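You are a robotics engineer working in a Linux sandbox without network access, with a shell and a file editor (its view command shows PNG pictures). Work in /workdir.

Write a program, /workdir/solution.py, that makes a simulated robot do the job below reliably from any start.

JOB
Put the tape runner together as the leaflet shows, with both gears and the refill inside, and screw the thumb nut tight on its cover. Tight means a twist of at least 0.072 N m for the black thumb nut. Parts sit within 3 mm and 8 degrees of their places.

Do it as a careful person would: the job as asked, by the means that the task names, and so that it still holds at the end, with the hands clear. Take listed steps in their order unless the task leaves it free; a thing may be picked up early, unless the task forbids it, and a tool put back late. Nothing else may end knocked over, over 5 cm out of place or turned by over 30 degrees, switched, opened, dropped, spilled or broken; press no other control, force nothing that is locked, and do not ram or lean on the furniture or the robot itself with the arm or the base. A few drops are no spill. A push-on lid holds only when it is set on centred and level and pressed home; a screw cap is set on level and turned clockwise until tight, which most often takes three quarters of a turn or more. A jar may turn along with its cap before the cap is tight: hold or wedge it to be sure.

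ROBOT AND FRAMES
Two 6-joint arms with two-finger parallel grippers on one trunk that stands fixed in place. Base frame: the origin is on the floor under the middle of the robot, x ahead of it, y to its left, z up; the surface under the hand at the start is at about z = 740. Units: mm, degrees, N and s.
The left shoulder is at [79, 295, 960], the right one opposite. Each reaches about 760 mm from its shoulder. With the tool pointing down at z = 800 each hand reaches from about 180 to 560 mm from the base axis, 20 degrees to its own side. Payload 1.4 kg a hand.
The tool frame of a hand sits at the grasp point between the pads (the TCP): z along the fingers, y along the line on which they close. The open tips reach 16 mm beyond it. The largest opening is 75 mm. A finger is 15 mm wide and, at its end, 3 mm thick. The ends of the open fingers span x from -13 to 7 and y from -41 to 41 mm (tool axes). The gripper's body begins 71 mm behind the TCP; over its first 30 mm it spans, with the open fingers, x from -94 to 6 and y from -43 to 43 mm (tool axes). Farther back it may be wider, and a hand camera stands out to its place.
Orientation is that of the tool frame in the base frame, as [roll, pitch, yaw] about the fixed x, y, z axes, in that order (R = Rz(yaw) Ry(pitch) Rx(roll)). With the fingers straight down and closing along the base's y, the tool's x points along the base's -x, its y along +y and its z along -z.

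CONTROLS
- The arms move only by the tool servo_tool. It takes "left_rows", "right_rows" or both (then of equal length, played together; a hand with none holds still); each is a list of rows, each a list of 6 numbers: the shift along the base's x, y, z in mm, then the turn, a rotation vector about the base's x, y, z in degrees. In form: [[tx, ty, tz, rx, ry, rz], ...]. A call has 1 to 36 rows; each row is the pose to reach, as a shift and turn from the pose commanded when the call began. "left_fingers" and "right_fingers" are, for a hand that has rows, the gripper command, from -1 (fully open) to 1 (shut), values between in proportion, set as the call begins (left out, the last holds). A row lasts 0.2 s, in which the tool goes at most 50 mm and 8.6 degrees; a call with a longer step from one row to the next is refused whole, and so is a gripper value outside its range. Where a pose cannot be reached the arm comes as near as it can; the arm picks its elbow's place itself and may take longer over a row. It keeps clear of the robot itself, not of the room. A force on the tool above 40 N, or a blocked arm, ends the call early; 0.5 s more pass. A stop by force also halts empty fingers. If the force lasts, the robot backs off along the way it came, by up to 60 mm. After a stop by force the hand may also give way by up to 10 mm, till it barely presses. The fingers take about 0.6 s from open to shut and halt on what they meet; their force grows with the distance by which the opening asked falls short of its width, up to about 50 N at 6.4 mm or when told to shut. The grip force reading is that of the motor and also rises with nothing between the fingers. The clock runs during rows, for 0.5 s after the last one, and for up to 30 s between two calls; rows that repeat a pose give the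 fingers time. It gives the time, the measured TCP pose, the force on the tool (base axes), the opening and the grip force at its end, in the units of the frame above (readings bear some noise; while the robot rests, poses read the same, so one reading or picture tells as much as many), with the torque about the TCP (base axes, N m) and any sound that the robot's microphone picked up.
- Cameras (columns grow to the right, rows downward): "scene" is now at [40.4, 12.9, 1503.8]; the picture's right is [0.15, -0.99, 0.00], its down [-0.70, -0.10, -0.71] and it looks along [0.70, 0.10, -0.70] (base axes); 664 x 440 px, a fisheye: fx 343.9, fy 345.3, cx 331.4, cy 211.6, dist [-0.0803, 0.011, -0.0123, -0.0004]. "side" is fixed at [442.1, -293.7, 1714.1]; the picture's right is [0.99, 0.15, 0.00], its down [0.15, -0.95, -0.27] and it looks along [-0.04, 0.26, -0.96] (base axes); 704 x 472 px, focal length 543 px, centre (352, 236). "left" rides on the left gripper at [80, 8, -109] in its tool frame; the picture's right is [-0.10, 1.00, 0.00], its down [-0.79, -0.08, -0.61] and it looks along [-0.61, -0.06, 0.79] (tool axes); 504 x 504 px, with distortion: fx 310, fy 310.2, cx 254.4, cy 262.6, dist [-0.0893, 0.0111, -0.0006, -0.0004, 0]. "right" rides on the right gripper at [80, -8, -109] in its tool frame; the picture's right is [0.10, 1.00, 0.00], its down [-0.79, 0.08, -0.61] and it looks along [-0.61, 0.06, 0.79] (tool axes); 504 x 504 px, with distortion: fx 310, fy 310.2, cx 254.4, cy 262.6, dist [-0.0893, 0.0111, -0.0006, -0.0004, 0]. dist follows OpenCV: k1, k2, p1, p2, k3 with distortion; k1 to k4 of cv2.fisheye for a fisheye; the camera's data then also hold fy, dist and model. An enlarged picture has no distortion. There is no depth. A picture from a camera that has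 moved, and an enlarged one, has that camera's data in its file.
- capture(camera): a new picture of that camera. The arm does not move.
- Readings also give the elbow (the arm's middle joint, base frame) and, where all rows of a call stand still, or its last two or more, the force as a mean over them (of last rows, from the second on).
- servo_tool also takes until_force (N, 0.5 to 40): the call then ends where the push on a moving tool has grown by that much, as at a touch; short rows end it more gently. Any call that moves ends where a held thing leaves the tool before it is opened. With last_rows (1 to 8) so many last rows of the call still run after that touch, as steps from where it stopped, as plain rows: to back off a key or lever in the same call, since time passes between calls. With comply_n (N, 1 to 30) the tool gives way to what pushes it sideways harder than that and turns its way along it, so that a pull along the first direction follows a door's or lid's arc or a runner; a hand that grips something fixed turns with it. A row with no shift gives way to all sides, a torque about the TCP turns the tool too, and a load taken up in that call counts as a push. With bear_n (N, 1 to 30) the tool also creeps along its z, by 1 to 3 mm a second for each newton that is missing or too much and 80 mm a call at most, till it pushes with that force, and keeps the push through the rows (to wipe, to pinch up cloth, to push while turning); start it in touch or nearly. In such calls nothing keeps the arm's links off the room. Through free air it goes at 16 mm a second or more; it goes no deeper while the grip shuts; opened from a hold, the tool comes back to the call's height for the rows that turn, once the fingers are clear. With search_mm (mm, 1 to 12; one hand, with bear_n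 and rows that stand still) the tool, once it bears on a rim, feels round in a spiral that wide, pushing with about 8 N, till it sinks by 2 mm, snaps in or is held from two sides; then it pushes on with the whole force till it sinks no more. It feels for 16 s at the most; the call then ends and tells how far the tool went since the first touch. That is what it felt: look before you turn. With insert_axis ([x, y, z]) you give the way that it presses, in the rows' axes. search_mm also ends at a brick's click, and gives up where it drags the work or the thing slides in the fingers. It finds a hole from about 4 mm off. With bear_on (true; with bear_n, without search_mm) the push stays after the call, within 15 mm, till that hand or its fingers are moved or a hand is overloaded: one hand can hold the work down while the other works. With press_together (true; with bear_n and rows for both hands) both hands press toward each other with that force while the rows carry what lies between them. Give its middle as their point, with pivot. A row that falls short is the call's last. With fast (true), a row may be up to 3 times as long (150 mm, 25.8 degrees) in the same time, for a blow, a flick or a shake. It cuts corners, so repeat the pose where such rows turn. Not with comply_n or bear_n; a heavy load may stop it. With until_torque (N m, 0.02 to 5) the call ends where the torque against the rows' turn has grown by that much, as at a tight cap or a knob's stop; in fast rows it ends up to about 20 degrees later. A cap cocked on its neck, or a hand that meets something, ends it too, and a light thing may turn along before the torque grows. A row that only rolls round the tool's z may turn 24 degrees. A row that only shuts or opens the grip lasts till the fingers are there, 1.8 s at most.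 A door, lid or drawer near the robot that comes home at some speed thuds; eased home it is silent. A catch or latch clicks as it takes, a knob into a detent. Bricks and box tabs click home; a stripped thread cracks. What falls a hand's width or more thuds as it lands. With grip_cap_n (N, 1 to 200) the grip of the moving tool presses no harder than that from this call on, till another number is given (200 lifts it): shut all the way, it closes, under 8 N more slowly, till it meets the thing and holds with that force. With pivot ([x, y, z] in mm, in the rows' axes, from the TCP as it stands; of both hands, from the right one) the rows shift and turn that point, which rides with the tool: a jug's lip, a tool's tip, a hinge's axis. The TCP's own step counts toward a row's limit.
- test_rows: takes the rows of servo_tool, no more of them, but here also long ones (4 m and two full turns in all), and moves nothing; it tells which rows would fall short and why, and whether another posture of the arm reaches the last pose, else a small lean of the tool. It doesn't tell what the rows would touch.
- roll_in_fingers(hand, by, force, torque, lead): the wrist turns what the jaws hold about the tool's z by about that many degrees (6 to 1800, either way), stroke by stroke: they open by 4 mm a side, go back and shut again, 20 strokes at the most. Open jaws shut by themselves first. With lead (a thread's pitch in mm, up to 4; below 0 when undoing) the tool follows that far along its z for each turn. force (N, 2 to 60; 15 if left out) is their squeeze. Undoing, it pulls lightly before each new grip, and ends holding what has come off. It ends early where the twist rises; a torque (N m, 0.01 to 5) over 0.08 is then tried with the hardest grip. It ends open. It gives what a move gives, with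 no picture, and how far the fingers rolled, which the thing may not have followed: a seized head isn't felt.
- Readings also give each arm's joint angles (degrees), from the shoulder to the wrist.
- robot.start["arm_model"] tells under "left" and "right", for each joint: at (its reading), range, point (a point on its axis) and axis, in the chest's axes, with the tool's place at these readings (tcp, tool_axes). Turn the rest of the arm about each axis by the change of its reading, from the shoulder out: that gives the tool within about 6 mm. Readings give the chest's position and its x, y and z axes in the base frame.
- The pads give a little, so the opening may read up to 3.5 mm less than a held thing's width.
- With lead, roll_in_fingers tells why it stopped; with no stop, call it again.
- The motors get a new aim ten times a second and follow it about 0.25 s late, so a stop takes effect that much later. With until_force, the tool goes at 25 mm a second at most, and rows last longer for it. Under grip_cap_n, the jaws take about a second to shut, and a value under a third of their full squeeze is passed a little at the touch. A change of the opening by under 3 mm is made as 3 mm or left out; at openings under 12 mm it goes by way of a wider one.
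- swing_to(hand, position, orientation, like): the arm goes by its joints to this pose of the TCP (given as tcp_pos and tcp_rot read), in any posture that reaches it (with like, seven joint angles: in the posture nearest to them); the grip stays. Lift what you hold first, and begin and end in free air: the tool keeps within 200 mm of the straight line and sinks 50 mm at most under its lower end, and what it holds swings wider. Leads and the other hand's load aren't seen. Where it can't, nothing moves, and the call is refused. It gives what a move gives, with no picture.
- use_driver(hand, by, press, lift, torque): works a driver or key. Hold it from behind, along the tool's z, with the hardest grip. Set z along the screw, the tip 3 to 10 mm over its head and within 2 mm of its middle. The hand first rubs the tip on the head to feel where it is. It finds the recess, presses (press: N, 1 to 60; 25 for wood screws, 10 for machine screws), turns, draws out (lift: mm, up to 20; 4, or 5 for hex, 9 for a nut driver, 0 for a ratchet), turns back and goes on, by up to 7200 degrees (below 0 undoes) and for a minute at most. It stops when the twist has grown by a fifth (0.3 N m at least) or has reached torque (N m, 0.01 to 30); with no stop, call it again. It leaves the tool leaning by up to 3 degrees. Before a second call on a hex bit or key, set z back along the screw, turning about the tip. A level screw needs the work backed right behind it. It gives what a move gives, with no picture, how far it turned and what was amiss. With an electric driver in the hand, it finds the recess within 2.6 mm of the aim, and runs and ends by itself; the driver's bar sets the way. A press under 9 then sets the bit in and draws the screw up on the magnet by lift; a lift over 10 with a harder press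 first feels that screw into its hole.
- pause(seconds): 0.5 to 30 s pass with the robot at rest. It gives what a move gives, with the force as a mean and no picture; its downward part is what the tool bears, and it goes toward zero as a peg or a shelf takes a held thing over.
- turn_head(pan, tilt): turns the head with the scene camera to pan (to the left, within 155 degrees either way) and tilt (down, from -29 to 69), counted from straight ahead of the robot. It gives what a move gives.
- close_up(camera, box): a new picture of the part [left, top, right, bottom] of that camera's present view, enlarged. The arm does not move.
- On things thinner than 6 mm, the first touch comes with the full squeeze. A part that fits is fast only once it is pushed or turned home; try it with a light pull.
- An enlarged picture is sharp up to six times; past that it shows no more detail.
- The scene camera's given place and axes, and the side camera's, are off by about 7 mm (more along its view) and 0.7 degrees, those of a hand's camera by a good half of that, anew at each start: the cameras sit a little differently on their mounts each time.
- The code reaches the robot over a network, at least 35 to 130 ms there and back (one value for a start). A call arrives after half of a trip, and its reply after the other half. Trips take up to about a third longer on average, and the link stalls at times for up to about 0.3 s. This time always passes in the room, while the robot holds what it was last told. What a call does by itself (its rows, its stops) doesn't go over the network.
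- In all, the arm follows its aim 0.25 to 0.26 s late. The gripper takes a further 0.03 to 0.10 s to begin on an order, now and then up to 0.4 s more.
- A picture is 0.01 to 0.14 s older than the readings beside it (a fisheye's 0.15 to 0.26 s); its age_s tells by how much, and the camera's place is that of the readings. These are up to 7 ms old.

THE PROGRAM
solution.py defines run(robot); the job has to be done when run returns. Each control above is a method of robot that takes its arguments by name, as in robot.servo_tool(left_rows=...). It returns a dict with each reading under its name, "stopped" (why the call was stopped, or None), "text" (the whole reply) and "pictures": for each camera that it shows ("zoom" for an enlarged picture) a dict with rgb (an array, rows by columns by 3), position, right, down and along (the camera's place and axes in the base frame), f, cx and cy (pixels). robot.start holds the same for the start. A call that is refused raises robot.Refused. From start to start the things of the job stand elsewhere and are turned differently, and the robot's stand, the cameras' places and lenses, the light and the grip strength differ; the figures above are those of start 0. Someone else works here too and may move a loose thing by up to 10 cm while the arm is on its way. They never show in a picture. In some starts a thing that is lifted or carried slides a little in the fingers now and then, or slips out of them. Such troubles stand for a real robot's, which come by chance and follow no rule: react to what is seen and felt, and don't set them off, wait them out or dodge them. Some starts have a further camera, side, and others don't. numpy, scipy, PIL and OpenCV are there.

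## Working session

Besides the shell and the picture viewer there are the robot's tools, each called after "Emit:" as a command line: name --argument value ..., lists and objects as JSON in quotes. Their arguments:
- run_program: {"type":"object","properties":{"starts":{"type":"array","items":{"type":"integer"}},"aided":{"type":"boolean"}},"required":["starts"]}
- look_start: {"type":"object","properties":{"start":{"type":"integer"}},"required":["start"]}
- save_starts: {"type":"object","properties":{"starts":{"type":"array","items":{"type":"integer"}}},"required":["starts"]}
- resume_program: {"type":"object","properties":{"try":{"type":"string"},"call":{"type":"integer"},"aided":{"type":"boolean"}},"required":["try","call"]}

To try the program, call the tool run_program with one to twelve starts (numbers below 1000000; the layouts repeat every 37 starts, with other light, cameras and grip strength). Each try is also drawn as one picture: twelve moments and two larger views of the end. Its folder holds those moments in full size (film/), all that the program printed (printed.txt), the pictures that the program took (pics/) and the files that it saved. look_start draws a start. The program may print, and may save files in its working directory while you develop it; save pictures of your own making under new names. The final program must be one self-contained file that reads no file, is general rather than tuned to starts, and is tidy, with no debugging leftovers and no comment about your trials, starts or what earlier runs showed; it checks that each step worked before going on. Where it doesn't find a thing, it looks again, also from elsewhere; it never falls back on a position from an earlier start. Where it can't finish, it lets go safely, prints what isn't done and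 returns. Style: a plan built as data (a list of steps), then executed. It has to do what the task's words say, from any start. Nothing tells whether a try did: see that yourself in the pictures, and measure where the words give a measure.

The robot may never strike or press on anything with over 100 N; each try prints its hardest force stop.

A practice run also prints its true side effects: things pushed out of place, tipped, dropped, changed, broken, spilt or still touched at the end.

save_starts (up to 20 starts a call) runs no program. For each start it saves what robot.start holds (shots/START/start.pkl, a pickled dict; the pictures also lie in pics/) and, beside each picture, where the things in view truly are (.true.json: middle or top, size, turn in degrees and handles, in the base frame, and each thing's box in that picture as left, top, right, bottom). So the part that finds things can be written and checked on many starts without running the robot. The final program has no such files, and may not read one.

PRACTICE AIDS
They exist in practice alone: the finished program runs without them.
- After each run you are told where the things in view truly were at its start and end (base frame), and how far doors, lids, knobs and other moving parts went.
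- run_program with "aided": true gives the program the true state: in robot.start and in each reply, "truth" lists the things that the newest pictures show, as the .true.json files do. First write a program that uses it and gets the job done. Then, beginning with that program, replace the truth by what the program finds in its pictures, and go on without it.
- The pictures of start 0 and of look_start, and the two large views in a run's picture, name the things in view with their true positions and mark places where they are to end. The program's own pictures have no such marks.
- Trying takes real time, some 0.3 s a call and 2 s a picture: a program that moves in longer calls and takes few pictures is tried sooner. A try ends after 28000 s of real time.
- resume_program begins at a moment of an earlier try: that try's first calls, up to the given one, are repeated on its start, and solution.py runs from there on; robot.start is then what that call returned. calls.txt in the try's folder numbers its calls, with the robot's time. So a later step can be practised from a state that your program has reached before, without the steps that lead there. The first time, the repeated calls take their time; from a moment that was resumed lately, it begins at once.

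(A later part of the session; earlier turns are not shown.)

Emit:
run_program --starts '[400,401,402,403,404,405,406,407,408,409,410,411]'

```text
start 400: the program ran to its end; ended at 790 s after 574 calls; force stops 0; side effects: none; picture: runs/069_start400/film.png
truly, at the start (base frame, mm): large red gear middle [305.0, -44.0, 756.0], turned -30.0 degrees; small blue gear middle [364.0, -293.0, 756.0], turned 8.0 degrees; tape refill middle [557.0, -62.0, 745.0], turned -91.0 degrees; teal runner cover middle [455.0, -312.0, 758.0], turned -117.0 degrees; black thumb nut middle [359.0, -27.0, 754.0], turned 98.0 degrees; runner parts board middle [395.0, -70.0, 747.0], turned -90.0 degrees; grey runner shell middle [430.0, -74.0, 762.0], turned -90.0 degrees
truly, at the end (base frame, mm): large red gear middle [431.0, -46.0, 758.0], turned -3.0 degrees; small blue gear middle [430.0, -77.0, 758.0], turned 31.0 degrees; tape refill middle [431.0, -82.0, 760.0], turned -91.0 degrees; teal runner cover middle [430.0, -74.0, 760.0], turned -91.0 degrees; black thumb nut middle [431.0, -45.0, 774.0], turned -147.0 degrees; foam sticker f middle [540.0, -573.0, 754.0], turned -90.0 degrees; red foam heart middle [537.0, -639.0, 754.0], turned -90.0 degrees; foam sticker o middle [540.0, -705.0, 754.0], turned -90.0 degrees; foam sticker p middle [618.0, -573.0, 754.0], turned -90.0 degrees; runner parts board middle [395.0, -70.0, 747.0], turned -90.0 degrees; foam sticker c middle [618.0, -639.0, 754.0], turned -90.0 degrees
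The tape runner is together and its thumb nut is tight.

start 401: the program ran to its end; ended at 772 s after 570 calls; force stops 0; side effects: none; picture: runs/069_start401/film.png
truly, at the start (base frame, mm): large red gear middle [418.0, -86.0, 756.0], turned 173.0 degrees; small blue gear middle [226.0, 48.0, 747.0], turned -179.0 degrees; tape refill middle [457.0, 261.0, 754.0], turned -95.0 degrees; teal runner cover middle [513.0, -99.0, 758.0], turned 88.0 degrees; black thumb nut middle [356.0, 26.0, 754.0], turned 84.0 degrees; runner parts board middle [395.0, 30.0, 747.0], turned -90.0 degrees; grey runner shell middle [430.0, 26.0, 762.0], turned -90.0 degrees; foam sticker f middle [540.0, -473.0, 754.0], turned -90.0 degrees; red foam heart middle [537.0, -539.0, 754.0], turned -90.0 degrees; foam sticker o middle [540.0, -605.0, 754.0], turned -90.0 degrees; foam sticker p middle [618.0, -473.0, 754.0], turned -90.0 degrees; foam sticker c middle [618.0, -539.0, 754.0], turned -90.0 degrees
truly, at the end (base frame, mm): large red gear middle [433.0, 49.0, 758.0], turned 117.0 degrees; small blue gear middle [432.0, 18.0, 758.0], turned -122.0 degrees; tape refill middle [431.0, 14.0, 760.0], turned -94.0 degrees; teal runner cover middle [431.0, 22.0, 760.0], turned -92.0 degrees; black thumb nut middle [432.0, 50.0, 774.0], turned 105.0 degrees; foam sticker f middle [540.0, -473.0, 754.0], turned -90.0 degrees; red foam heart middle [537.0, -539.0, 754.0], turned -90.0 degrees; foam sticker o middle [540.0, -605.0, 754.0], turned -90.0 degrees; foam sticker p middle [618.0, -473.0, 754.0], turned -90.0 degrees; foam sticker c middle [618.0, -539.0, 754.0], turned -90.0 degrees; foam sticker n middle [618.0, -605.0, 754.0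], turned -90.0 degrees
The tape runner is together and its thumb nut is tight.

start 402: the program ran to its end; ended at 953 s after 707 calls; force stops 0; side effects: none; picture: runs/069_start402/film.png
truly, at the start (base frame, mm): large red gear middle [402.0, 133.0, 756.0], turned 149.0 degrees; small blue gear middle [340.0, 93.0, 747.0], turned -48.0 degrees; tape refill middle [592.0, 274.0, 754.0], turned -106.0 degrees; teal runner cover middle [588.0, -125.0, 758.0], turned 123.0 degrees; black thumb nut middle [512.0, 166.0, 754.0], turned 79.0 degrees; runner parts board middle [495.0, 80.0, 747.0], turned -90.0 degrees; grey runner shell middle [530.0, 76.0, 762.0], turned -90.0 degrees
truly, at the end (base frame, mm): large red gear middle [533.0, 101.0, 758.0], turned 24.0 degrees; small blue gear middle [531.0, 70.0, 758.0], turned 37.0 degrees; tape refill middle [531.0, 66.0, 760.0], turned -93.0 degrees; teal runner cover middle [531.0, 73.0, 760.0], turned -91.0 degrees; black thumb nut middle [532.0, 101.0, 774.0], turned 105.0 degrees; red foam heart middle [637.0, -489.0, 754.0], turned -90.0 degrees; foam sticker f middle [640.0, -423.0, 754.0], turned -90.0 degrees; foam sticker o middle [640.0, -555.0, 754.0], turned -90.0 degrees
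Trying to put the blue gear on the short post: the blue gear slipped out of the fingers.
The tape runner is together and its thumb nut is tight.

start 403: the program ran to its end; ended at 860 s after 624 calls; force stops 0; side effects: none; picture: runs/069_start403/film.png
truly, at the start (base frame, mm): large red gear middle [351.0, 231.0, 756.0], turned 116.0 degrees; small blue gear middle [373.0, -19.0, 756.0], turned 14.0 degrees; tape refill middle [553.0, 151.0, 754.0], turned -99.0 degrees; teal runner cover middle [537.0, -3.0, 758.0], turned 139.0 degrees; black thumb nut middle [417.0, 125.0, 754.0], turned -84.0 degrees; runner parts board middle [445.0, 130.0, 747.0], turned -90.0 degrees; grey runner shell middle [480.0, 126.0, 762.0], turned -90.0 degrees
truly, at the end (base frame, mm): large red gear middle [481.0, 154.0, 758.0], turned 89.0 degrees; small blue gear middle [480.0, 123.0, 758.0], turned 3.0 degrees; tape refill middle [479.0, 118.0, 760.0], turned -92.0 degrees; teal runner cover middle [481.0, 125.0, 760.0], turned -91.0 degrees; black thumb nut middle [481.0, 154.0, 774.0], turned -39.0 degrees; red foam heart middle [587.0, -439.0, 754.0], turned -90.0 degrees; foam sticker o middle [590.0, -505.0, 754.0], turned -90.0 degrees; foam sticker f middle [590.0, -373.0, 754.0], turned -90.0 degrees; runner parts board middle [445.0, 130.0, 747.0], turned -90.0 degrees; grey runner shell middle [480.0, 126.0, 762.0], turned -92.0 degrees
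The tape runner is together and its thumb nut is tight.

start 404: the program ran to its end; ended at 888 s after 657 calls; force stops 0; side effects: none; picture: runs/069_start404/film.png
truly, at the start (base frame, mm): large red gear middle [468.0, -21.0, 756.0], turned 175.0 degrees; small blue gear middle [320.0, -187.0, 747.0], turned 165.0 degrees; tape refill middle [519.0, 331.0, 754.0], turned 152.0 degrees; teal runner cover middle [584.0, 64.0, 756.0], turned 77.0 degrees; black thumb nut middle [375.0, 143.0, 754.0], turned -123.0 degrees; runner parts board middle [445.0, 80.0, 747.0], turned -90.0 degrees; grey runner shell middle [480.0, 76.0, 762.0], turned -90.0 degrees
truly, at the end (base frame, mm): large red gear middle [482.0, 101.0, 758.0], turned -169.0 degrees; small blue gear middle [481.0, 70.0, 758.0], turned 119.0 degrees; tape refill middle [480.0, 66.0, 760.0], turned -94.0 degrees; teal runner cover middle [481.0, 73.0, 760.0], turned -91.0 degrees; black thumb nut middle [482.0, 100.0, 774.0], turned -94.0 degrees; red foam heart middle [587.0, -489.0, 754.0], turned -90.0 degrees; foam sticker f middle [590.0, -423.0, 754.0], turned -90.0 degrees; foam sticker o middle [590.0, -555.0, 754.0], turned -90.0 degrees; foam sticker c middle [668.0, -489.0, 754.0], turned -90.0 degrees; foam sticker p middle [668.0, -423.0, 754.0], turned -90.0 degrees
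The tape runner is together and its thumb nut is tight.

start 405: the program ran to its end; ended at 754 s after 568 calls; force stops 0; side effects: none; picture: runs/069_start405/film.png
truly, at the start (base frame, mm): large red gear middle [353.0, 16.0, 756.0], turned -178.0 degrees; small blue gear middle [375.0, -266.0, 747.0], turned 28.0 degrees; tape refill middle [502.0, 243.0, 754.0], turned -172.0 degrees; teal runner cover middle [508.0, -131.0, 758.0], turned 118.0 degrees; black thumb nut middle [325.0, -34.0, 754.0], turned -147.0 degrees; runner parts board middle [395.0, 30.0, 747.0], turned -90.0 degrees; grey runner shell middle [430.0, 26.0, 762.0], turned -90.0 degrees; tape runner leaflet middle [685.0, 32.0, 873.0], turned -94.0 degrees
truly, at the end (base frame, mm): large red gear middle [432.0, 50.0, 758.0], turned 143.0 degrees; small blue gear middle [431.0, 18.0, 758.0], turned 64.0 degrees; tape refill middle [430.0, 14.0, 760.0], turned -94.0 degrees; teal runner cover middle [431.0, 22.0, 760.0], turned -92.0 degrees; black thumb nut middle [432.0, 49.0, 774.0], turned -117.0 degrees; foam sticker f middle [540.0, -473.0, 754.0], turned -90.0 degrees; red foam heart middle [537.0, -539.0, 754.0], turned -90.0 degrees; foam sticker o middle [540.0, -605.0, 754.0], turned -90.0 degrees; foam sticker p middle [618.0, -473.0, 754.0], turned -90.0 degrees; foam sticker c middle [618.0, -539.0, 754.0], turned -90.0 degrees; foam sticker n middle [618.0, -605.0, 754.0], turned -90.0 degrees
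The tape runner is together and its thumb nut is tight.

start 406: the program ran to its end; ended at 966 s after 722 calls; force stops 0; side effects: none; picture: runs/069_start406/film.png
truly, at the start (base frame, mm): large red gear middle [416.0, 231.0, 756.0], turned -135.0 degrees; small blue gear middle [376.0, -113.0, 756.0], turned 15.0 degrees; tape refill middle [600.0, 367.0, 754.0], turned 63.0 degrees; teal runner cover middle [609.0, -97.0, 758.0], turned 159.0 degrees; black thumb nut middle [491.0, 28.0, 754.0], turned -19.0 degrees; runner parts board middle [495.0, 130.0, 747.0], turned -90.0 degrees; grey runner shell middle [530.0, 126.0, 762.0], turned -90.0 degrees; red foam heart middle [637.0, -439.0, 754.0], turned -90.0 degrees; foam sticker f middle [640.0, -373.0, 754.0], turned -90.0 degrees; foam sticker o middle [640.0, -505.0, 754.0], turned -90.0 degrees
truly, at the end (base frame, mm): large red gear middle [531.0, 151.0, 758.0], turned -72.0 degrees; small blue gear middle [530.0, 120.0, 758.0], turned 38.0 degrees; tape refill middle [529.0, 116.0, 760.0], turned -93.0 degrees; teal runner cover middle [531.0, 124.0, 760.0], turned -92.0 degrees; black thumb nut middle [532.0, 151.0, 774.0], turned 118.0 degrees; red foam heart middle [637.0, -439.0, 754.0], turned -90.0 degrees; foam sticker o middle [640.0, -505.0, 754.0], turned -90.0 degrees; foam sticker f middle [640.0, -373.0, 754.0], turned -90.0 degrees
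Trying to put the refill over both hubs: the fingers did not get round the refill.
Getting the hands up: the left arm fell short.
Trying to put the refill over both hubs: the refill is not where it was seen.
The tape runner is together and its thumb nut is tight.

start 407: the program ran to its end; ended at 795 s after 597 calls; force stops 0; side effects: none; picture: runs/069_start407/film.png
truly, at the start (base frame, mm): large red gear middle [368.0, 25.0, 756.0], turned -95.0 degrees; small blue gear middle [534.0, -192.0, 756.0], turned 167.0 degrees; tape refill middle [367.0, 210.0, 754.0], turned -31.0 degrees; teal runner cover middle [621.0, 55.0, 757.0], turned -71.0 degrees; black thumb nut middle [300.0, 65.0, 754.0], turned -96.0 degrees; runner parts board middle [435.0, 53.0, 747.0], turned -45.0 degrees; grey runner shell middle [462.0, 75.0, 762.0], turned -45.0 degrees; tape runner leaflet middle [609.0, 308.0, 873.0], turned -48.0 degrees
truly, at the end (base frame, mm): large red gear middle [447.0, 92.0, 758.0], turned -122.0 degrees; small blue gear middle [469.0, 70.0, 758.0], turned -162.0 degrees; tape refill middle [473.0, 67.0, 760.0], turned -46.0 degrees; teal runner cover middle [466.0, 72.0, 760.0], turned -46.0 degrees; black thumb nut middle [447.0, 93.0, 774.0], turned -83.0 degrees; tape runner leaflet middle [609.0, 308.0, 873.0], turned -48.0 degrees
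Trying to put the blue gear on the short post: the blue gear has been moved.
The tape runner is together and its thumb nut is tight.

start 408: the program ran to its end; ended at 816 s after 614 calls; force stops 0; side effects: none; picture: runs/069_start408/film.png
truly, at the start (base frame, mm): large red gear middle [359.0, 141.0, 756.0], turned 165.0 degrees; small blue gear middle [397.0, -254.0, 747.0], turned -143.0 degrees; tape refill middle [549.0, 152.0, 745.0], turned -96.0 degrees; teal runner cover middle [510.0, -111.0, 758.0], turned -55.0 degrees; black thumb nut middle [313.0, 59.0, 754.0], turned -23.0 degrees; runner parts board middle [395.0, 80.0, 747.0], turned -90.0 degrees; grey runner shell middle [430.0, 76.0, 762.0], turned -90.0 degrees; red foam heart middle [537.0, -489.0, 754.0], turned -90.0 degrees; foam sticker f middle [540.0, -423.0, 754.0], turned -90.0 degrees; foam sticker o middle [540.0, -555.0, 754.0], turned -90.0 degrees; foam sticker c middle [618.0, -489.0, 754.0], turned -90.0 degrees; foam sticker p middle [618.0, -423.0, 754.0], turned -90.0 degrees; tape runner leaflet middle [708.0, 76.0, 873.0], turned -96.0 degrees; foam sticker n middle [618.0, -555.0, 754.0], turned -90.0 degrees
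truly, at the end (base frame, mm): large red gear middle [431.0, 99.0, 758.0], turned 127.0 degrees; small blue gear middle [431.0, 68.0, 758.0], turned 165.0 degrees; tape refill middle [430.0, 63.0, 760.0], turned -92.0 degrees; teal runner cover middle [431.0, 72.0, 760.0], turned -92.0 degrees; black thumb nut middle [432.0, 99.0, 774.0], turned 10.0 degrees; red foam heart middle [537.0, -489.0, 754.0], turned -90.0 degrees; foam sticker f middle [540.0, -423.0, 754.0], turned -90.0 degrees; foam sticker o middle [540.0, -555.0, 754.0], turned -90.0 degrees; foam sticker c middle [618.0, -489.0, 754.0], turned -90.0 degrees; foam sticker p middle [618.0, -423.0, 754.0], turned -90.0 degrees; foam sticker n middle [618.0, -555.0, 754.0], turned -90.0 degrees; runner parts board middle [395.0, 80.0, 747.0], turned -90.0 degrees
The tape runner is together and its thumb nut is tight.

start 409: the program ran to its end; ended at 945 s after 674 calls; force stops 0; side effects: none; picture: runs/069_start409/film.png
truly, at the start (base frame, mm): large red gear middle [361.0, -93.0, 756.0], turned -50.0 degrees; small blue gear middle [241.0, -42.0, 747.0], turned -9.0 degrees; tape refill middle [494.0, 204.0, 754.0], turned 169.0 degrees; teal runner cover middle [517.0, -174.0, 758.0], turned -59.0 degrees; black thumb nut middle [309.0, 18.0, 754.0], turned -23.0 degrees; runner parts board middle [395.0, -20.0, 747.0], turned -90.0 degrees; grey runner shell middle [430.0, -24.0, 762.0], turned -90.0 degrees
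truly, at the end (base frame, mm): large red gear middle [431.0, 1.0, 759.0], turned -92.0 degrees; small blue gear middle [431.0, -30.0, 759.0], turned -27.0 degrees; tape refill middle [432.0, -34.0, 760.0], turned -89.0 degrees; teal runner cover middle [431.0, -27.0, 761.0], turned -92.0 degrees; black thumb nut middle [431.0, 1.0, 774.0], turned -17.0 degrees; foam sticker f middle [540.0, -523.0, 754.0], turned -90.0 degrees; red foam heart middle [537.0, -589.0, 754.0], turned -90.0 degrees; foam sticker o middle [540.0, -655.0, 754.0], turned -90.0 degrees; foam sticker p middle [618.0, -523.0, 754.0], turned -90.0 degrees; foam sticker c middle [618.0, -589.0, 754.0], turned -90.0 degrees; foam sticker n middle [618.0, -655.0, 754.0], turned -90.0 degrees
Trying to put the refill over both hubs: the refill slipped out of the fingers.
The tape runner is together and its thumb nut is tight.

start 410: the program ran to its end; ended at 886 s after 629 calls; force stops 0; side effects: none; picture: runs/069_start410/film.png
truly, at the start (base frame, mm): large red gear middle [411.0, 149.0, 756.0], turned -66.0 degrees; small blue gear middle [369.0, -105.0, 756.0], turned 102.0 degrees; tape refill middle [544.0, 303.0, 752.0], turned 99.0 degrees; teal runner cover middle [637.0, -47.0, 755.0], turned -97.0 degrees; black thumb nut middle [427.0, 4.0, 754.0], turned 170.0 degrees; runner parts board middle [495.0, 30.0, 747.0], turned -90.0 degrees; grey runner shell middle [530.0, 26.0, 762.0], turned -90.0 degrees
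truly, at the end (base frame, mm): large red gear middle [532.0, 49.0, 758.0], turned -16.0 degrees; small blue gear middle [531.0, 18.0, 758.0], turned 88.0 degrees; tape refill middle [531.0, 13.0, 760.0], turned -92.0 degrees; teal runner cover middle [532.0, 21.0, 760.0], turned -91.0 degrees; black thumb nut middle [533.0, 49.0, 774.0], turned 156.0 degrees; foam sticker f middle [640.0, -473.0, 754.0], turned -90.0 degrees; red foam heart middle [637.0, -539.0, 754.0], turned -90.0 degrees
The tape runner is together and its thumb nut is tight.

start 411: the program ran to its end; ended at 907 s after 652 calls; force stops 0; side effects: none; picture: runs/069_start411/film.png
truly, at the start (base frame, mm): large red gear middle [416.0, 164.0, 756.0], turned -86.0 degrees; small blue gear middle [388.0, 13.0, 756.0], turned -145.0 degrees; tape refill middle [556.0, 297.0, 754.0], turned 114.0 degrees; teal runner cover middle [622.0, -13.0, 758.0], turned -110.0 degrees; black thumb nut middle [538.0, -35.0, 754.0], turned 10.0 degrees; runner parts board middle [495.0, 80.0, 747.0], turned -90.0 degrees; grey runner shell middle [530.0, 76.0, 762.0], turned -90.0 degrees
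truly, at the end (base frame, mm): large red gear middle [532.0, 102.0, 758.0], turned -17.0 degrees; small blue gear middle [531.0, 71.0, 758.0], turned 64.0 degrees; tape refill middle [530.0, 66.0, 760.0], turned -92.0 degrees; teal runner cover middle [531.0, 75.0, 760.0], turned -91.0 degrees; black thumb nut middle [532.0, 102.0, 774.0], turned 47.0 degrees; red foam heart middle [637.0, -489.0, 754.0], turned -90.0 degrees; foam sticker f middle [640.0, -423.0, 754.0], turned -90.0 degrees; foam sticker o middle [640.0, -555.0, 754.0], turned -90.0 degrees
Trying to put the cover on: the fingers missed the cover.
Trying to start the thumb nut on the stud: the thumb nut has been moved.
The tape runner is together and its thumb nut is tight.
```

```bash
cd /workdir; ls runs/069_start409; tail -30 runs/069_start409/calls.txt | cut -c1-200; ls runs/069_start409/pics | tail -6; cat dev/tight.py
```

```text
calls.txt
film
film.png
pics
printed.txt
solution.py
645 902.5 s servo_tool
646 903.6 s pause
647 904.7 s pause
648 905.8 s pause
649 907.8 s servo_tool
650 908.6 s servo_tool
651 909.7 s pause
652 910.8 s pause
653 911.9 s pause
654 913.5 s servo_tool
655 917.7 s servo_tool
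656 917.8 s close_up
657 918.1 s close_up
658 919.0 s servo_tool
659 919.9 s servo_tool
660 920.7 s servo_tool
661 921.5 s servo_tool
662 922.3 s servo_tool
663 924.9 s servo_tool
664 926.3 s servo_tool
665 928.2 s servo_tool
666 930.1 s servo_tool
667 931.0 s servo_tool
668 932.6 s servo_tool
669 935.8 s servo_tool
670 935.9 s close_up
671 936.1 s close_up
672 938.0 s servo_tool
673 942.2 s servo_tool
674 944.7 s servo_tool
710_zoom.json
710_zoom.png
723_zoom.json
723_zoom.png
724_zoom.json
724_zoom.png
import glob,re,sys,numpy as np
def strokes(d):
    L=open(d+'/dbg.txt').read().split('\n');out=[];cur=None;prev=None;fr=None
    for l in L:
        m=re.search(r'NUT h=(\S+) q=\S+ \(\[(.*?)\], (\S+), (\d+)\) \(\[(.*?)\], (\S+),',l)
        if m:
            now=dict(h=float(m.group(1)),z=float(m.group(2).split(',')[2]),yaw=float(m.group(3))-float(m.group(6)))
            if cur and prev and cur['tw']:
                cmd=cur['tw'][-1][1];act=prev['yaw']-now['yaw'];lag=(cmd-act+180)%360-180
                out.append(dict(cur,h=prev['h'],z=now['z'],h2=now['h'],cmd=cmd,lag=lag))
            prev=now;cur=None
        if '  shut' in l: cur=dict(w=float(l.split()[-1]),tw=[],tight=False)
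        m=re.search(r'twist (\S+) (\(4,\))? ?at (\d+) \[(.*?)\] (\S+) \[(.*?)\]',l)
        if m and cur: cur['tw'].append((float(m.group(1)),float(m.group(3)),bool(m.group(2)),float(m.group(5)),float(m.group(6).split()[2])))
        if 'TIGHT' in l and cur: cur['tight']=True
    return out
if __name__=='__main__':
  for d in sorted(sum((glob.glob(f'runs/{p}*') for p in sys.argv[1:]),[])):
    try: s=strokes(d)
    except FileNotFoundError: continue
    if not s: continue
    mean=lambda k:np.mean([t[0] for t in k['tw'] if not t[2]])
    print(d[5:].ljust(13),f"tot {sum(k['cmd']-k['lag'] for k in s):5.0f}",'mean',' '.join(f"{100*mean(k):2.0f}" for k in s[:-1]),'| last',' '.join(f"{100*t[0]:.0f}{'*'*t[2]}" for t in s[-1]['tw']),f"lag {s[-1]['lag']:.0f} z {s[-1]['z']:.0f} h {s[-1]['h2']}")
def detail(d):
    for k in strokes(d): print(f"h {k['h']:4.1f} w {k['w']} ",' '.join(f"{100*t[0]:.0f}{'*'*t[2]}" for t in k['tw']),f"| w {k['tw'][-1][3]} cmd {k['cmd']:.0f} lag {k['lag']:.0f}",'TIGHT'*k['tight'])
```

View /workdir/runs/069_start409/film.png

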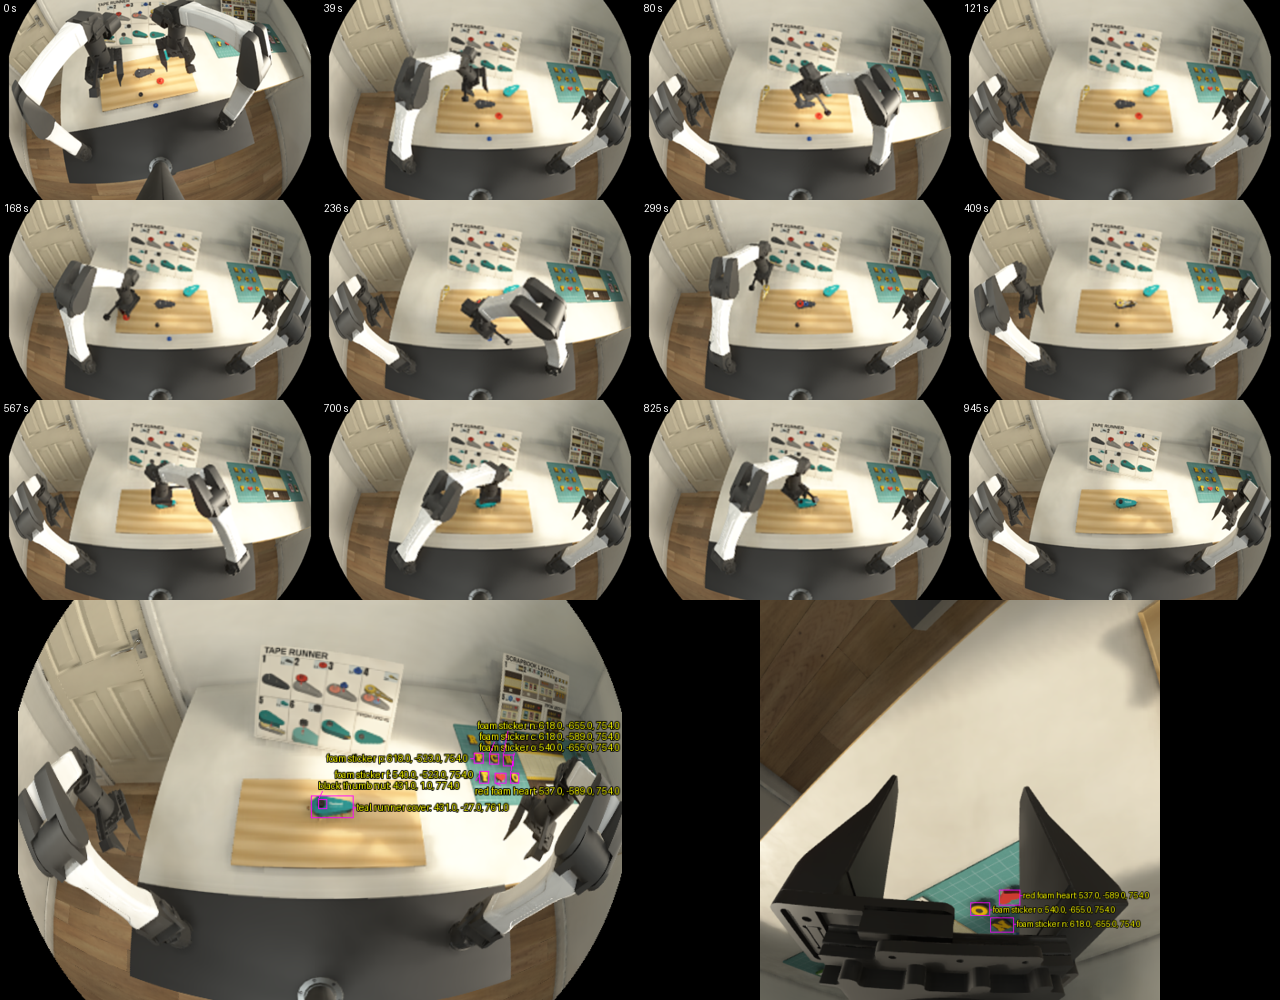

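```bash
cd /workdir; cat > dev/ends.py <<'E'
import sys,glob,cv2,numpy as np
tiles=[]
for d in sorted(glob.glob(f'runs/{sys.argv[1]}_start*')):
    f=sorted(glob.glob(d+'/pics/*_zoom.png'),key=lambda p:int(p.split('/')[-1].split('_')[0]))[-2]
    im=cv2.resize(cv2.imread(f),(380,380),interpolation=cv2.INTER_AREA)
    cv2.putText(im,d.split('start')[-1],(5,22),0,.7,(0,0,255),2);tiles.append(im)
while len(tiles)%4: tiles.append(np.zeros_like(tiles[0]))
cv2.imwrite('v/f.png',np.vstack([np.hstack(tiles[i:i+4]) for i in range(0,len(tiles),4)]))
E
python3 dev/ends.py 069
```

```text
(no output)
```

View /workdir/v/f.png

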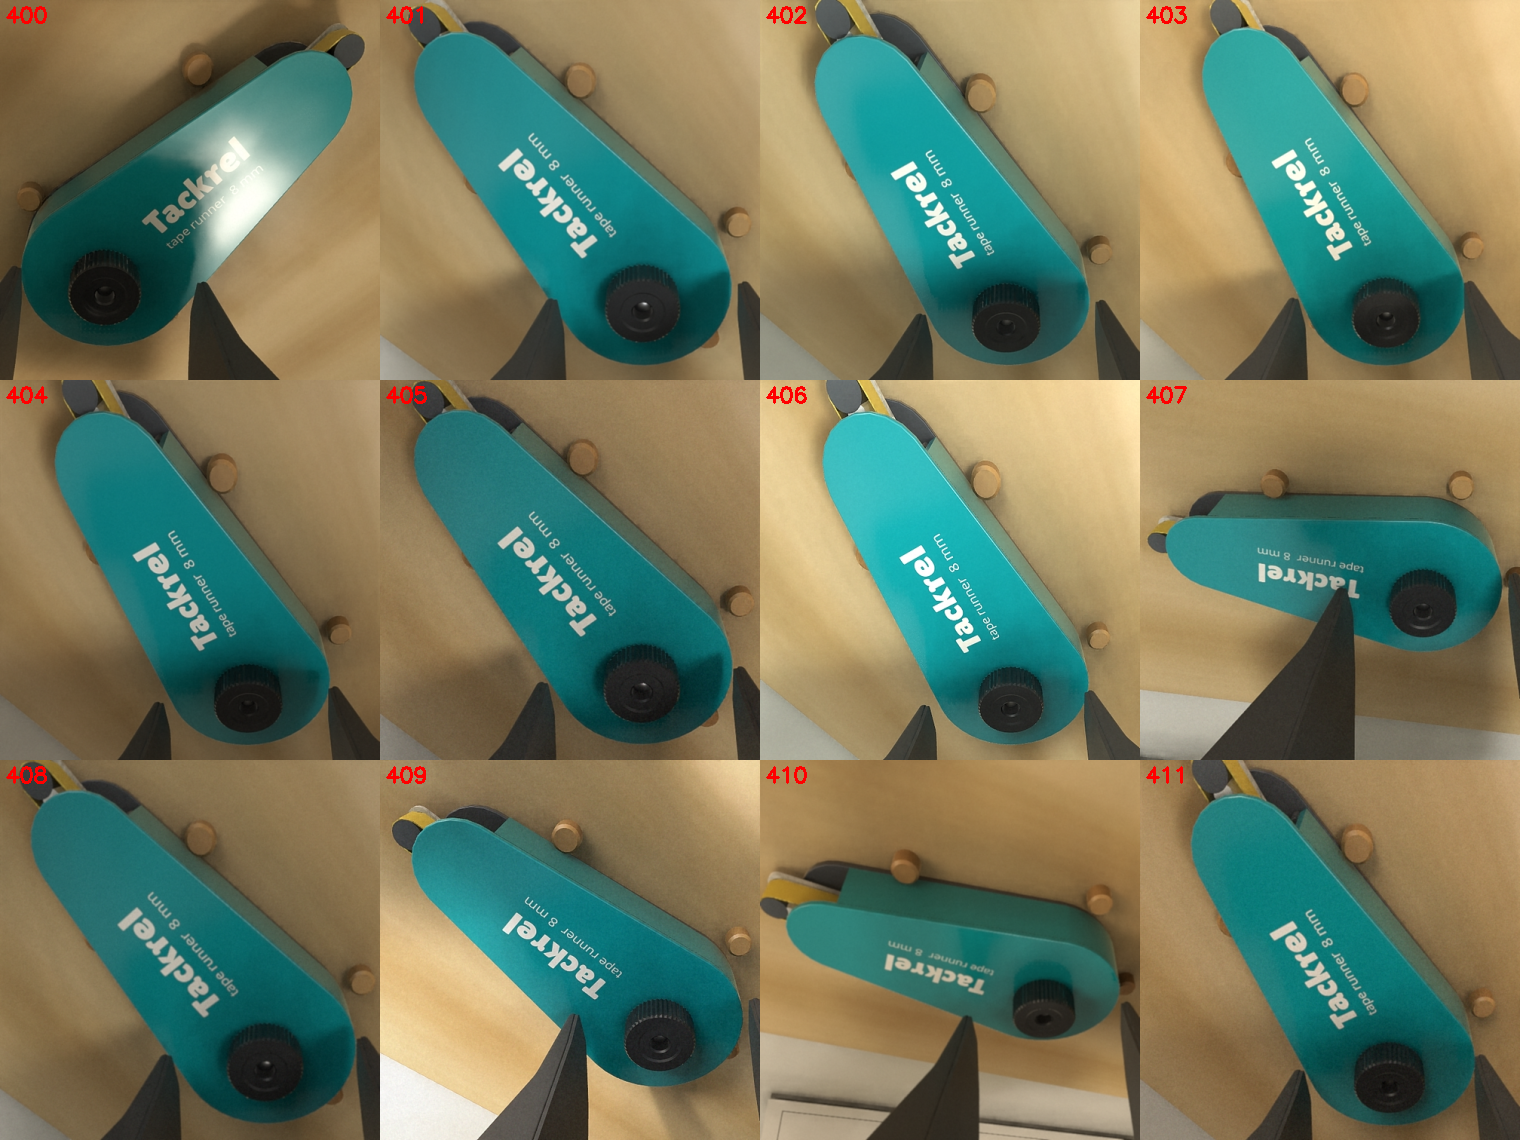

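```bash
cd /workdir; for d in runs/069_start*; do echo $d $(grep close_up $d/calls.txt | tail -4 | cut -d' ' -f1 | tr '\n' ' '); done
cp solution.py dev/final_v069.py
cat > solution.py <<'E'
def run(robot):
    t={x['name']:x for x in robot.start.get('truth',[])}
    n,c=t.get('black thumb nut'),t.get('teal runner cover')
    print('BEFORE LAST STROKE nut',n and n['yaw'],'cover',c and c['yaw'])
E
```

```text
runs/069_start400 558 559 569 570
runs/069_start401 557 558 566 567
runs/069_start402 692 693 703 704
runs/069_start403 609 610 620 621
runs/069_start404 640 641 652 653
runs/069_start405 555 556 564 565
runs/069_start406 707 708 718 719
runs/069_start407 581 582 593 594
runs/069_start408 595 596 610 611
runs/069_start409 656 657 670 671
runs/069_start410 614 615 624 625
runs/069_start411 636 637 647 648
```

Emit:
resume_program --try "069_start409" --call 656 --aided true

```text
start 409: the program ran to its end; ended at 918 s after 0 calls; force stops 0; side effects: none; picture: runs/070_start409/film.png
truly, at the start (base frame, mm): large red gear middle [361.0, -93.0, 756.0], turned -50.0 degrees; small blue gear middle [241.0, -42.0, 747.0], turned -9.0 degrees; tape refill middle [494.0, 204.0, 754.0], turned 169.0 degrees; teal runner cover middle [517.0, -174.0, 758.0], turned -59.0 degrees; black thumb nut middle [309.0, 18.0, 754.0], turned -23.0 degrees; runner parts board middle [395.0, -20.0, 747.0], turned -90.0 degrees; grey runner shell middle [430.0, -24.0, 762.0], turned -90.0 degrees
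truly, at the end (base frame, mm): large red gear middle [431.0, 1.0, 759.0], turned -92.0 degrees; small blue gear middle [431.0, -30.0, 760.0], turned -27.0 degrees; tape refill middle [432.0, -34.0, 762.0], turned -89.0 degrees; teal runner cover middle [430.0, -27.0, 762.0], turned -91.0 degrees; black thumb nut middle [431.0, 2.0, 775.0], turned -16.0 degrees; grey runner shell middle [431.0, -27.0, 764.0], turned -91.0 degrees; runner parts board middle [395.0, -20.0, 747.0], turned -90.0 degrees; tape runner leaflet middle [734.0, -8.0, 873.0], turned -104.0 degrees; foam sticker f middle [540.0, -523.0, 754.0], turned -90.0 degrees; red foam heart middle [537.0, -589.0, 754.0], turned -90.0 degrees; foam sticker o middle [540.0, -655.0, 754.0], turned -90.0 degrees; foam sticker p middle [618.0, -523.0, 754.0], turned -90.0 degrees; foam sticker c middle [618.0, -589.0, 754.0], turned -90.0 degrees; foam sticker n middle [618.0, -655.0, 754.0], turned -90.0 degrees
BEFORE LAST STROKE nut -16.0 cover -91.0
```

Emit:
resume_program --try "069_start408" --call 595 --aided true

```text
start 408: the program ran to its end; ended at 788 s after 0 calls; force stops 0; side effects: none; picture: runs/071_start408/film.png
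truly, at the start (base frame, mm): large red gear middle [359.0, 141.0, 756.0], turned 165.0 degrees; small blue gear middle [397.0, -254.0, 747.0], turned -143.0 degrees; tape refill middle [549.0, 152.0, 745.0], turned -96.0 degrees; teal runner cover middle [510.0, -111.0, 758.0], turned -55.0 degrees; black thumb nut middle [313.0, 59.0, 754.0], turned -23.0 degrees; runner parts board middle [395.0, 80.0, 747.0], turned -90.0 degrees; grey runner shell middle [430.0, 76.0, 762.0], turned -90.0 degrees; red foam heart middle [537.0, -489.0, 754.0], turned -90.0 degrees; foam sticker f middle [540.0, -423.0, 754.0], turned -90.0 degrees; foam sticker o middle [540.0, -555.0, 754.0], turned -90.0 degrees; foam sticker c middle [618.0, -489.0, 754.0], turned -90.0 degrees; foam sticker p middle [618.0, -423.0, 754.0], turned -90.0 degrees; tape runner leaflet middle [708.0, 76.0, 873.0], turned -96.0 degrees; foam sticker n middle [618.0, -555.0, 754.0], turned -90.0 degrees
truly, at the end (base frame, mm): large red gear middle [431.0, 99.0, 758.0], turned 127.0 degrees; small blue gear middle [431.0, 68.0, 758.0], turned 165.0 degrees; tape refill middle [430.0, 63.0, 760.0], turned -92.0 degrees; teal runner cover middle [431.0, 72.0, 760.0], turned -92.0 degrees; black thumb nut middle [432.0, 99.0, 774.0], turned 10.0 degrees; grey runner shell middle [431.0, 71.0, 762.0], turned -92.0 degrees; runner parts board middle [395.0, 80.0, 747.0], turned -90.0 degrees; tape runner leaflet middle [708.0, 76.0, 873.0], turned -96.0 degrees; red foam heart middle [537.0, -489.0, 754.0], turned -90.0 degrees; foam sticker f middle [540.0, -423.0, 754.0], turned -90.0 degrees; foam sticker o middle [540.0, -555.0, 754.0], turned -90.0 degrees; foam sticker c middle [618.0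, -489.0, 754.0], turned -90.0 degrees; foam sticker p middle [618.0, -423.0, 754.0], turned -90.0 degrees; foam sticker n middle [618.0, -555.0, 754.0], turned -90.0 degrees
BEFORE LAST STROKE nut 10.0 cover -92.0
```

```bash
cd /workdir; cat solution.py; cmp dev/final_v069.py main.py && cmp dev/final_v069.py runs/069_start400/solution.py && echo "final copy intact"
```

```text
def run(robot):
    t={x['name']:x for x in robot.start.get('truth',[])}
    n,c=t.get('black thumb nut'),t.get('teal runner cover')
    print('BEFORE LAST STROKE nut',n and n['yaw'],'cover',c and c['yaw'])
final copy intact
```

Emit:
resume_program --try "069_start400" --call 558 --aided true

```text
start 400: the program ran to its end; ended at 763 s after 0 calls; force stops 0; side effects: none; picture: runs/072_start400/film.png
truly, at the start (base frame, mm): large red gear middle [305.0, -44.0, 756.0], turned -30.0 degrees; small blue gear middle [364.0, -293.0, 756.0], turned 8.0 degrees; tape refill middle [557.0, -62.0, 745.0], turned -91.0 degrees; teal runner cover middle [455.0, -312.0, 758.0], turned -117.0 degrees; black thumb nut middle [359.0, -27.0, 754.0], turned 98.0 degrees; runner parts board middle [395.0, -70.0, 747.0], turned -90.0 degrees; grey runner shell middle [430.0, -74.0, 762.0], turned -90.0 degrees
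truly, at the end (base frame, mm): large red gear middle [431.0, -46.0, 758.0], turned -4.0 degrees; small blue gear middle [430.0, -76.0, 758.0], turned 31.0 degrees; tape refill middle [431.0, -81.0, 760.0], turned -91.0 degrees; teal runner cover middle [430.0, -73.0, 760.0], turned -91.0 degrees; black thumb nut middle [431.0, -45.0, 774.0], turned -147.0 degrees; grey runner shell middle [430.0, -73.0, 762.0], turned -92.0 degrees; runner parts board middle [395.0, -70.0, 747.0], turned -90.0 degrees; tape runner leaflet middle [702.0, -41.0, 873.0], turned -86.0 degrees
BEFORE LAST STROKE nut -147.0 cover -91.0
```

Emit:
resume_program --try "069_start401" --call 557 --aided true

```text
start 401: the program ran to its end; ended at 752 s after 0 calls; force stops 0; side effects: none; picture: runs/073_start401/film.png
truly, at the start (base frame, mm): large red gear middle [418.0, -86.0, 756.0], turned 173.0 degrees; small blue gear middle [226.0, 48.0, 747.0], turned -179.0 degrees; tape refill middle [457.0, 261.0, 754.0], turned -95.0 degrees; teal runner cover middle [513.0, -99.0, 758.0], turned 88.0 degrees; black thumb nut middle [356.0, 26.0, 754.0], turned 84.0 degrees; runner parts board middle [395.0, 30.0, 747.0], turned -90.0 degrees; grey runner shell middle [430.0, 26.0, 762.0], turned -90.0 degrees; foam sticker f middle [540.0, -473.0, 754.0], turned -90.0 degrees; red foam heart middle [537.0, -539.0, 754.0], turned -90.0 degrees; foam sticker o middle [540.0, -605.0, 754.0], turned -90.0 degrees; foam sticker p middle [618.0, -473.0, 754.0], turned -90.0 degrees; foam sticker c middle [618.0, -539.0, 754.0], turned -90.0 degrees
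truly, at the end (base frame, mm): large red gear middle [432.0, 50.0, 758.0], turned 117.0 degrees; small blue gear middle [431.0, 18.0, 758.0], turned -122.0 degrees; tape refill middle [431.0, 15.0, 760.0], turned -94.0 degrees; teal runner cover middle [431.0, 22.0, 760.0], turned -92.0 degrees; black thumb nut middle [432.0, 50.0, 774.0], turned 105.0 degrees; grey runner shell middle [431.0, 22.0, 762.0], turned -92.0 degrees; runner parts board middle [395.0, 30.0, 747.0], turned -90.0 degrees; tape runner leaflet middle [726.0, -26.0, 873.0], turned -103.0 degrees; foam sticker f middle [540.0, -473.0, 754.0], turned -90.0 degrees; red foam heart middle [537.0, -539.0, 754.0], turned -90.0 degrees; foam sticker o middle [540.0, -605.0, 754.0], turned -90.0 degrees; foam sticker p middle [618.0, -473.0, 754.0], turned -90.0 degrees; foam sticker c middle [618.0, -539.0, 754.0], turned -90.0 degrees; foam sticker n middle [618.0, -605.0, 754.0], turned -90.0 degrees
BEFORE LAST STROKE nut 105.0 cover -92.0
```

Emit:
resume_program --try "069_start402" --call 692 --aided true

```text
start 402: the program ran to its end; ended at 928 s after 0 calls; force stops 0; side effects: none; picture: runs/074_start402/film.png
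truly, at the start (base frame, mm): large red gear middle [402.0, 133.0, 756.0], turned 149.0 degrees; small blue gear middle [340.0, 93.0, 747.0], turned -48.0 degrees; tape refill middle [592.0, 274.0, 754.0], turned -106.0 degrees; teal runner cover middle [588.0, -125.0, 758.0], turned 123.0 degrees; black thumb nut middle [512.0, 166.0, 754.0], turned 79.0 degrees; runner parts board middle [495.0, 80.0, 747.0], turned -90.0 degrees; grey runner shell middle [530.0, 76.0, 762.0], turned -90.0 degrees
truly, at the end (base frame, mm): large red gear middle [532.0, 101.0, 758.0], turned 24.0 degrees; small blue gear middle [531.0, 70.0, 758.0], turned 37.0 degrees; tape refill middle [531.0, 66.0, 760.0], turned -92.0 degrees; teal runner cover middle [531.0, 73.0, 760.0], turned -91.0 degrees; black thumb nut middle [532.0, 101.0, 774.0], turned 106.0 degrees; grey runner shell middle [531.0, 73.0, 762.0], turned -92.0 degrees; runner parts board middle [496.0, 80.0, 747.0], turned -90.0 degrees; tape runner leaflet middle [808.0, 35.0, 873.0], turned -82.0 degrees; red foam heart middle [637.0, -489.0, 754.0], turned -90.0 degrees; foam sticker f middle [640.0, -423.0, 754.0], turned -90.0 degrees; foam sticker o middle [640.0, -555.0, 754.0], turned -90.0 degrees
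BEFORE LAST STROKE nut 106.0 cover -91.0
```

Emit:
resume_program --try "069_start403" --call 609 --aided true

```text
start 403: the program ran to its end; ended at 836 s after 0 calls; force stops 0; side effects: none; picture: runs/075_start403/film.png
truly, at the start (base frame, mm): large red gear middle [351.0, 231.0, 756.0], turned 116.0 degrees; small blue gear middle [373.0, -19.0, 756.0], turned 14.0 degrees; tape refill middle [553.0, 151.0, 754.0], turned -99.0 degrees; teal runner cover middle [537.0, -3.0, 758.0], turned 139.0 degrees; black thumb nut middle [417.0, 125.0, 754.0], turned -84.0 degrees; runner parts board middle [445.0, 130.0, 747.0], turned -90.0 degrees; grey runner shell middle [480.0, 126.0, 762.0], turned -90.0 degrees
truly, at the end (base frame, mm): large red gear middle [481.0, 153.0, 758.0], turned 89.0 degrees; small blue gear middle [480.0, 122.0, 758.0], turned 3.0 degrees; tape refill middle [479.0, 118.0, 760.0], turned -92.0 degrees; teal runner cover middle [481.0, 125.0, 760.0], turned -91.0 degrees; black thumb nut middle [481.0, 153.0, 774.0], turned -30.0 degrees; grey runner shell middle [480.0, 125.0, 762.0], turned -92.0 degrees; runner parts board middle [445.0, 130.0, 747.0], turned -90.0 degrees; tape runner leaflet middle [759.0, 141.0, 873.0], turned -96.0 degrees; red foam heart middle [587.0, -439.0, 754.0], turned -90.0 degrees; foam sticker o middle [590.0, -505.0, 754.0], turned -90.0 degrees; foam sticker f middle [590.0, -373.0, 754.0], turned -90.0 degrees
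BEFORE LAST STROKE nut -30.0 cover -91.0
```

Emit:
resume_program --try "069_start404" --call 640 --aided true

```text
start 404: the program ran to its end; ended at 862 s after 0 calls; force stops 0; side effects: none; picture: runs/076_start404/film.png
truly, at the start (base frame, mm): large red gear middle [468.0, -21.0, 756.0], turned 175.0 degrees; small blue gear middle [320.0, -187.0, 747.0], turned 165.0 degrees; tape refill middle [519.0, 331.0, 754.0], turned 152.0 degrees; teal runner cover middle [584.0, 64.0, 756.0], turned 77.0 degrees; black thumb nut middle [375.0, 143.0, 754.0], turned -123.0 degrees; runner parts board middle [445.0, 80.0, 747.0], turned -90.0 degrees; grey runner shell middle [480.0, 76.0, 762.0], turned -90.0 degrees
truly, at the end (base frame, mm): large red gear middle [482.0, 101.0, 758.0], turned -169.0 degrees; small blue gear middle [481.0, 70.0, 758.0], turned 119.0 degrees; tape refill middle [480.0, 66.0, 760.0], turned -94.0 degrees; teal runner cover middle [481.0, 73.0, 760.0], turned -91.0 degrees; black thumb nut middle [482.0, 101.0, 774.0], turned -78.0 degrees; grey runner shell middle [481.0, 73.0, 762.0], turned -92.0 degrees; runner parts board middle [446.0, 80.0, 747.0], turned -90.0 degrees; tape runner leaflet middle [762.0, 11.0, 873.0], turned -93.0 degrees; red foam heart middle [587.0, -489.0, 754.0], turned -90.0 degrees; foam sticker f middle [590.0, -423.0, 754.0], turned -90.0 degrees; foam sticker o middle [590.0, -555.0, 754.0], turned -90.0 degrees; foam sticker c middle [668.0, -489.0, 754.0], turned -90.0 degrees; foam sticker p middle [668.0, -423.0, 754.0], turned -90.0 degrees
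BEFORE LAST STROKE nut -78.0 cover -91.0
```

Emit:
resume_program --try "069_start405" --call 555 --aided true

```text
start 405: the program ran to its end; ended at 734 s after 0 calls; force stops 0; side effects: none; picture: runs/077_start405/film.png
truly, at the start (base frame, mm): large red gear middle [353.0, 16.0, 756.0], turned -178.0 degrees; small blue gear middle [375.0, -266.0, 747.0], turned 28.0 degrees; tape refill middle [502.0, 243.0, 754.0], turned -172.0 degrees; teal runner cover middle [508.0, -131.0, 758.0], turned 118.0 degrees; black thumb nut middle [325.0, -34.0, 754.0], turned -147.0 degrees; runner parts board middle [395.0, 30.0, 747.0], turned -90.0 degrees; grey runner shell middle [430.0, 26.0, 762.0], turned -90.0 degrees; tape runner leaflet middle [685.0, 32.0, 873.0], turned -94.0 degrees
truly, at the end (base frame, mm): large red gear middle [432.0, 50.0, 758.0], turned 143.0 degrees; small blue gear middle [431.0, 19.0, 758.0], turned 65.0 degrees; tape refill middle [430.0, 14.0, 760.0], turned -94.0 degrees; teal runner cover middle [431.0, 22.0, 760.0], turned -92.0 degrees; black thumb nut middle [432.0, 49.0, 774.0], turned -116.0 degrees; grey runner shell middle [431.0, 21.0, 762.0], turned -92.0 degrees; runner parts board middle [395.0, 30.0, 747.0], turned -90.0 degrees; tape runner leaflet middle [685.0, 32.0, 873.0], turned -94.0 degrees; foam sticker f middle [540.0, -473.0, 754.0], turned -90.0 degrees; red foam heart middle [537.0, -539.0, 754.0], turned -90.0 degrees; foam sticker o middle [540.0, -605.0, 754.0], turned -90.0 degrees; foam sticker p middle [618.0, -473.0, 754.0], turned -90.0 degrees; foam sticker c middle [618.0, -539.0, 754.0], turned -90.0 degrees; foam sticker n middle [618.0, -605.0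, 754.0], turned -90.0 degrees
BEFORE LAST STROKE nut -116.0 cover -92.0
```

Emit:
resume_program --try "069_start406" --call 707 --aided true

```text
start 406: the program ran to its end; ended at 945 s after 0 calls; force stops 0; side effects: none; picture: runs/078_start406/film.png
truly, at the start (base frame, mm): large red gear middle [416.0, 231.0, 756.0], turned -135.0 degrees; small blue gear middle [376.0, -113.0, 756.0], turned 15.0 degrees; tape refill middle [600.0, 367.0, 754.0], turned 63.0 degrees; teal runner cover middle [609.0, -97.0, 758.0], turned 159.0 degrees; black thumb nut middle [491.0, 28.0, 754.0], turned -19.0 degrees; runner parts board middle [495.0, 130.0, 747.0], turned -90.0 degrees; grey runner shell middle [530.0, 126.0, 762.0], turned -90.0 degrees; red foam heart middle [637.0, -439.0, 754.0], turned -90.0 degrees; foam sticker f middle [640.0, -373.0, 754.0], turned -90.0 degrees; foam sticker o middle [640.0, -505.0, 754.0], turned -90.0 degrees
truly, at the end (base frame, mm): large red gear middle [531.0, 151.0, 758.0], turned -72.0 degrees; small blue gear middle [530.0, 120.0, 758.0], turned 38.0 degrees; tape refill middle [529.0, 116.0, 760.0], turned -93.0 degrees; teal runner cover middle [531.0, 124.0, 760.0], turned -92.0 degrees; black thumb nut middle [532.0, 151.0, 774.0], turned 118.0 degrees; grey runner shell middle [531.0, 123.0, 762.0], turned -92.0 degrees; runner parts board middle [496.0, 130.0, 747.0], turned -90.0 degrees; tape runner leaflet middle [809.0, 195.0, 873.0], turned -87.0 degrees; red foam heart middle [637.0, -439.0, 754.0], turned -90.0 degrees; foam sticker o middle [640.0, -505.0, 754.0], turned -90.0 degrees; foam sticker f middle [640.0, -373.0, 754.0], turned -90.0 degrees
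BEFORE LAST STROKE nut 118.0 cover -92.0
```

Emit:
resume_program --try "069_start407" --call 581 --aided true

```text
start 407: the program ran to its end; ended at 770 s after 0 calls; force stops 0; side effects: none; picture: runs/079_start407/film.png
truly, at the start (base frame, mm): large red gear middle [368.0, 25.0, 756.0], turned -95.0 degrees; small blue gear middle [534.0, -192.0, 756.0], turned 167.0 degrees; tape refill middle [367.0, 210.0, 754.0], turned -31.0 degrees; teal runner cover middle [621.0, 55.0, 757.0], turned -71.0 degrees; black thumb nut middle [300.0, 65.0, 754.0], turned -96.0 degrees; runner parts board middle [435.0, 53.0, 747.0], turned -45.0 degrees; grey runner shell middle [462.0, 75.0, 762.0], turned -45.0 degrees; tape runner leaflet middle [609.0, 308.0, 873.0], turned -48.0 degrees
truly, at the end (base frame, mm): large red gear middle [447.0, 92.0, 759.0], turned -122.0 degrees; small blue gear middle [469.0, 70.0, 759.0], turned -162.0 degrees; tape refill middle [473.0, 67.0, 760.0], turned -46.0 degrees; teal runner cover middle [466.0, 72.0, 761.0], turned -46.0 degrees; black thumb nut middle [447.0, 93.0, 774.0], turned -78.0 degrees; grey runner shell middle [466.0, 72.0, 763.0], turned -47.0 degrees; runner parts board middle [435.0, 53.0, 747.0], turned -45.0 degrees; tape runner leaflet middle [609.0, 308.0, 873.0], turned -48.0 degrees
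BEFORE LAST STROKE nut -78.0 cover -46.0
```

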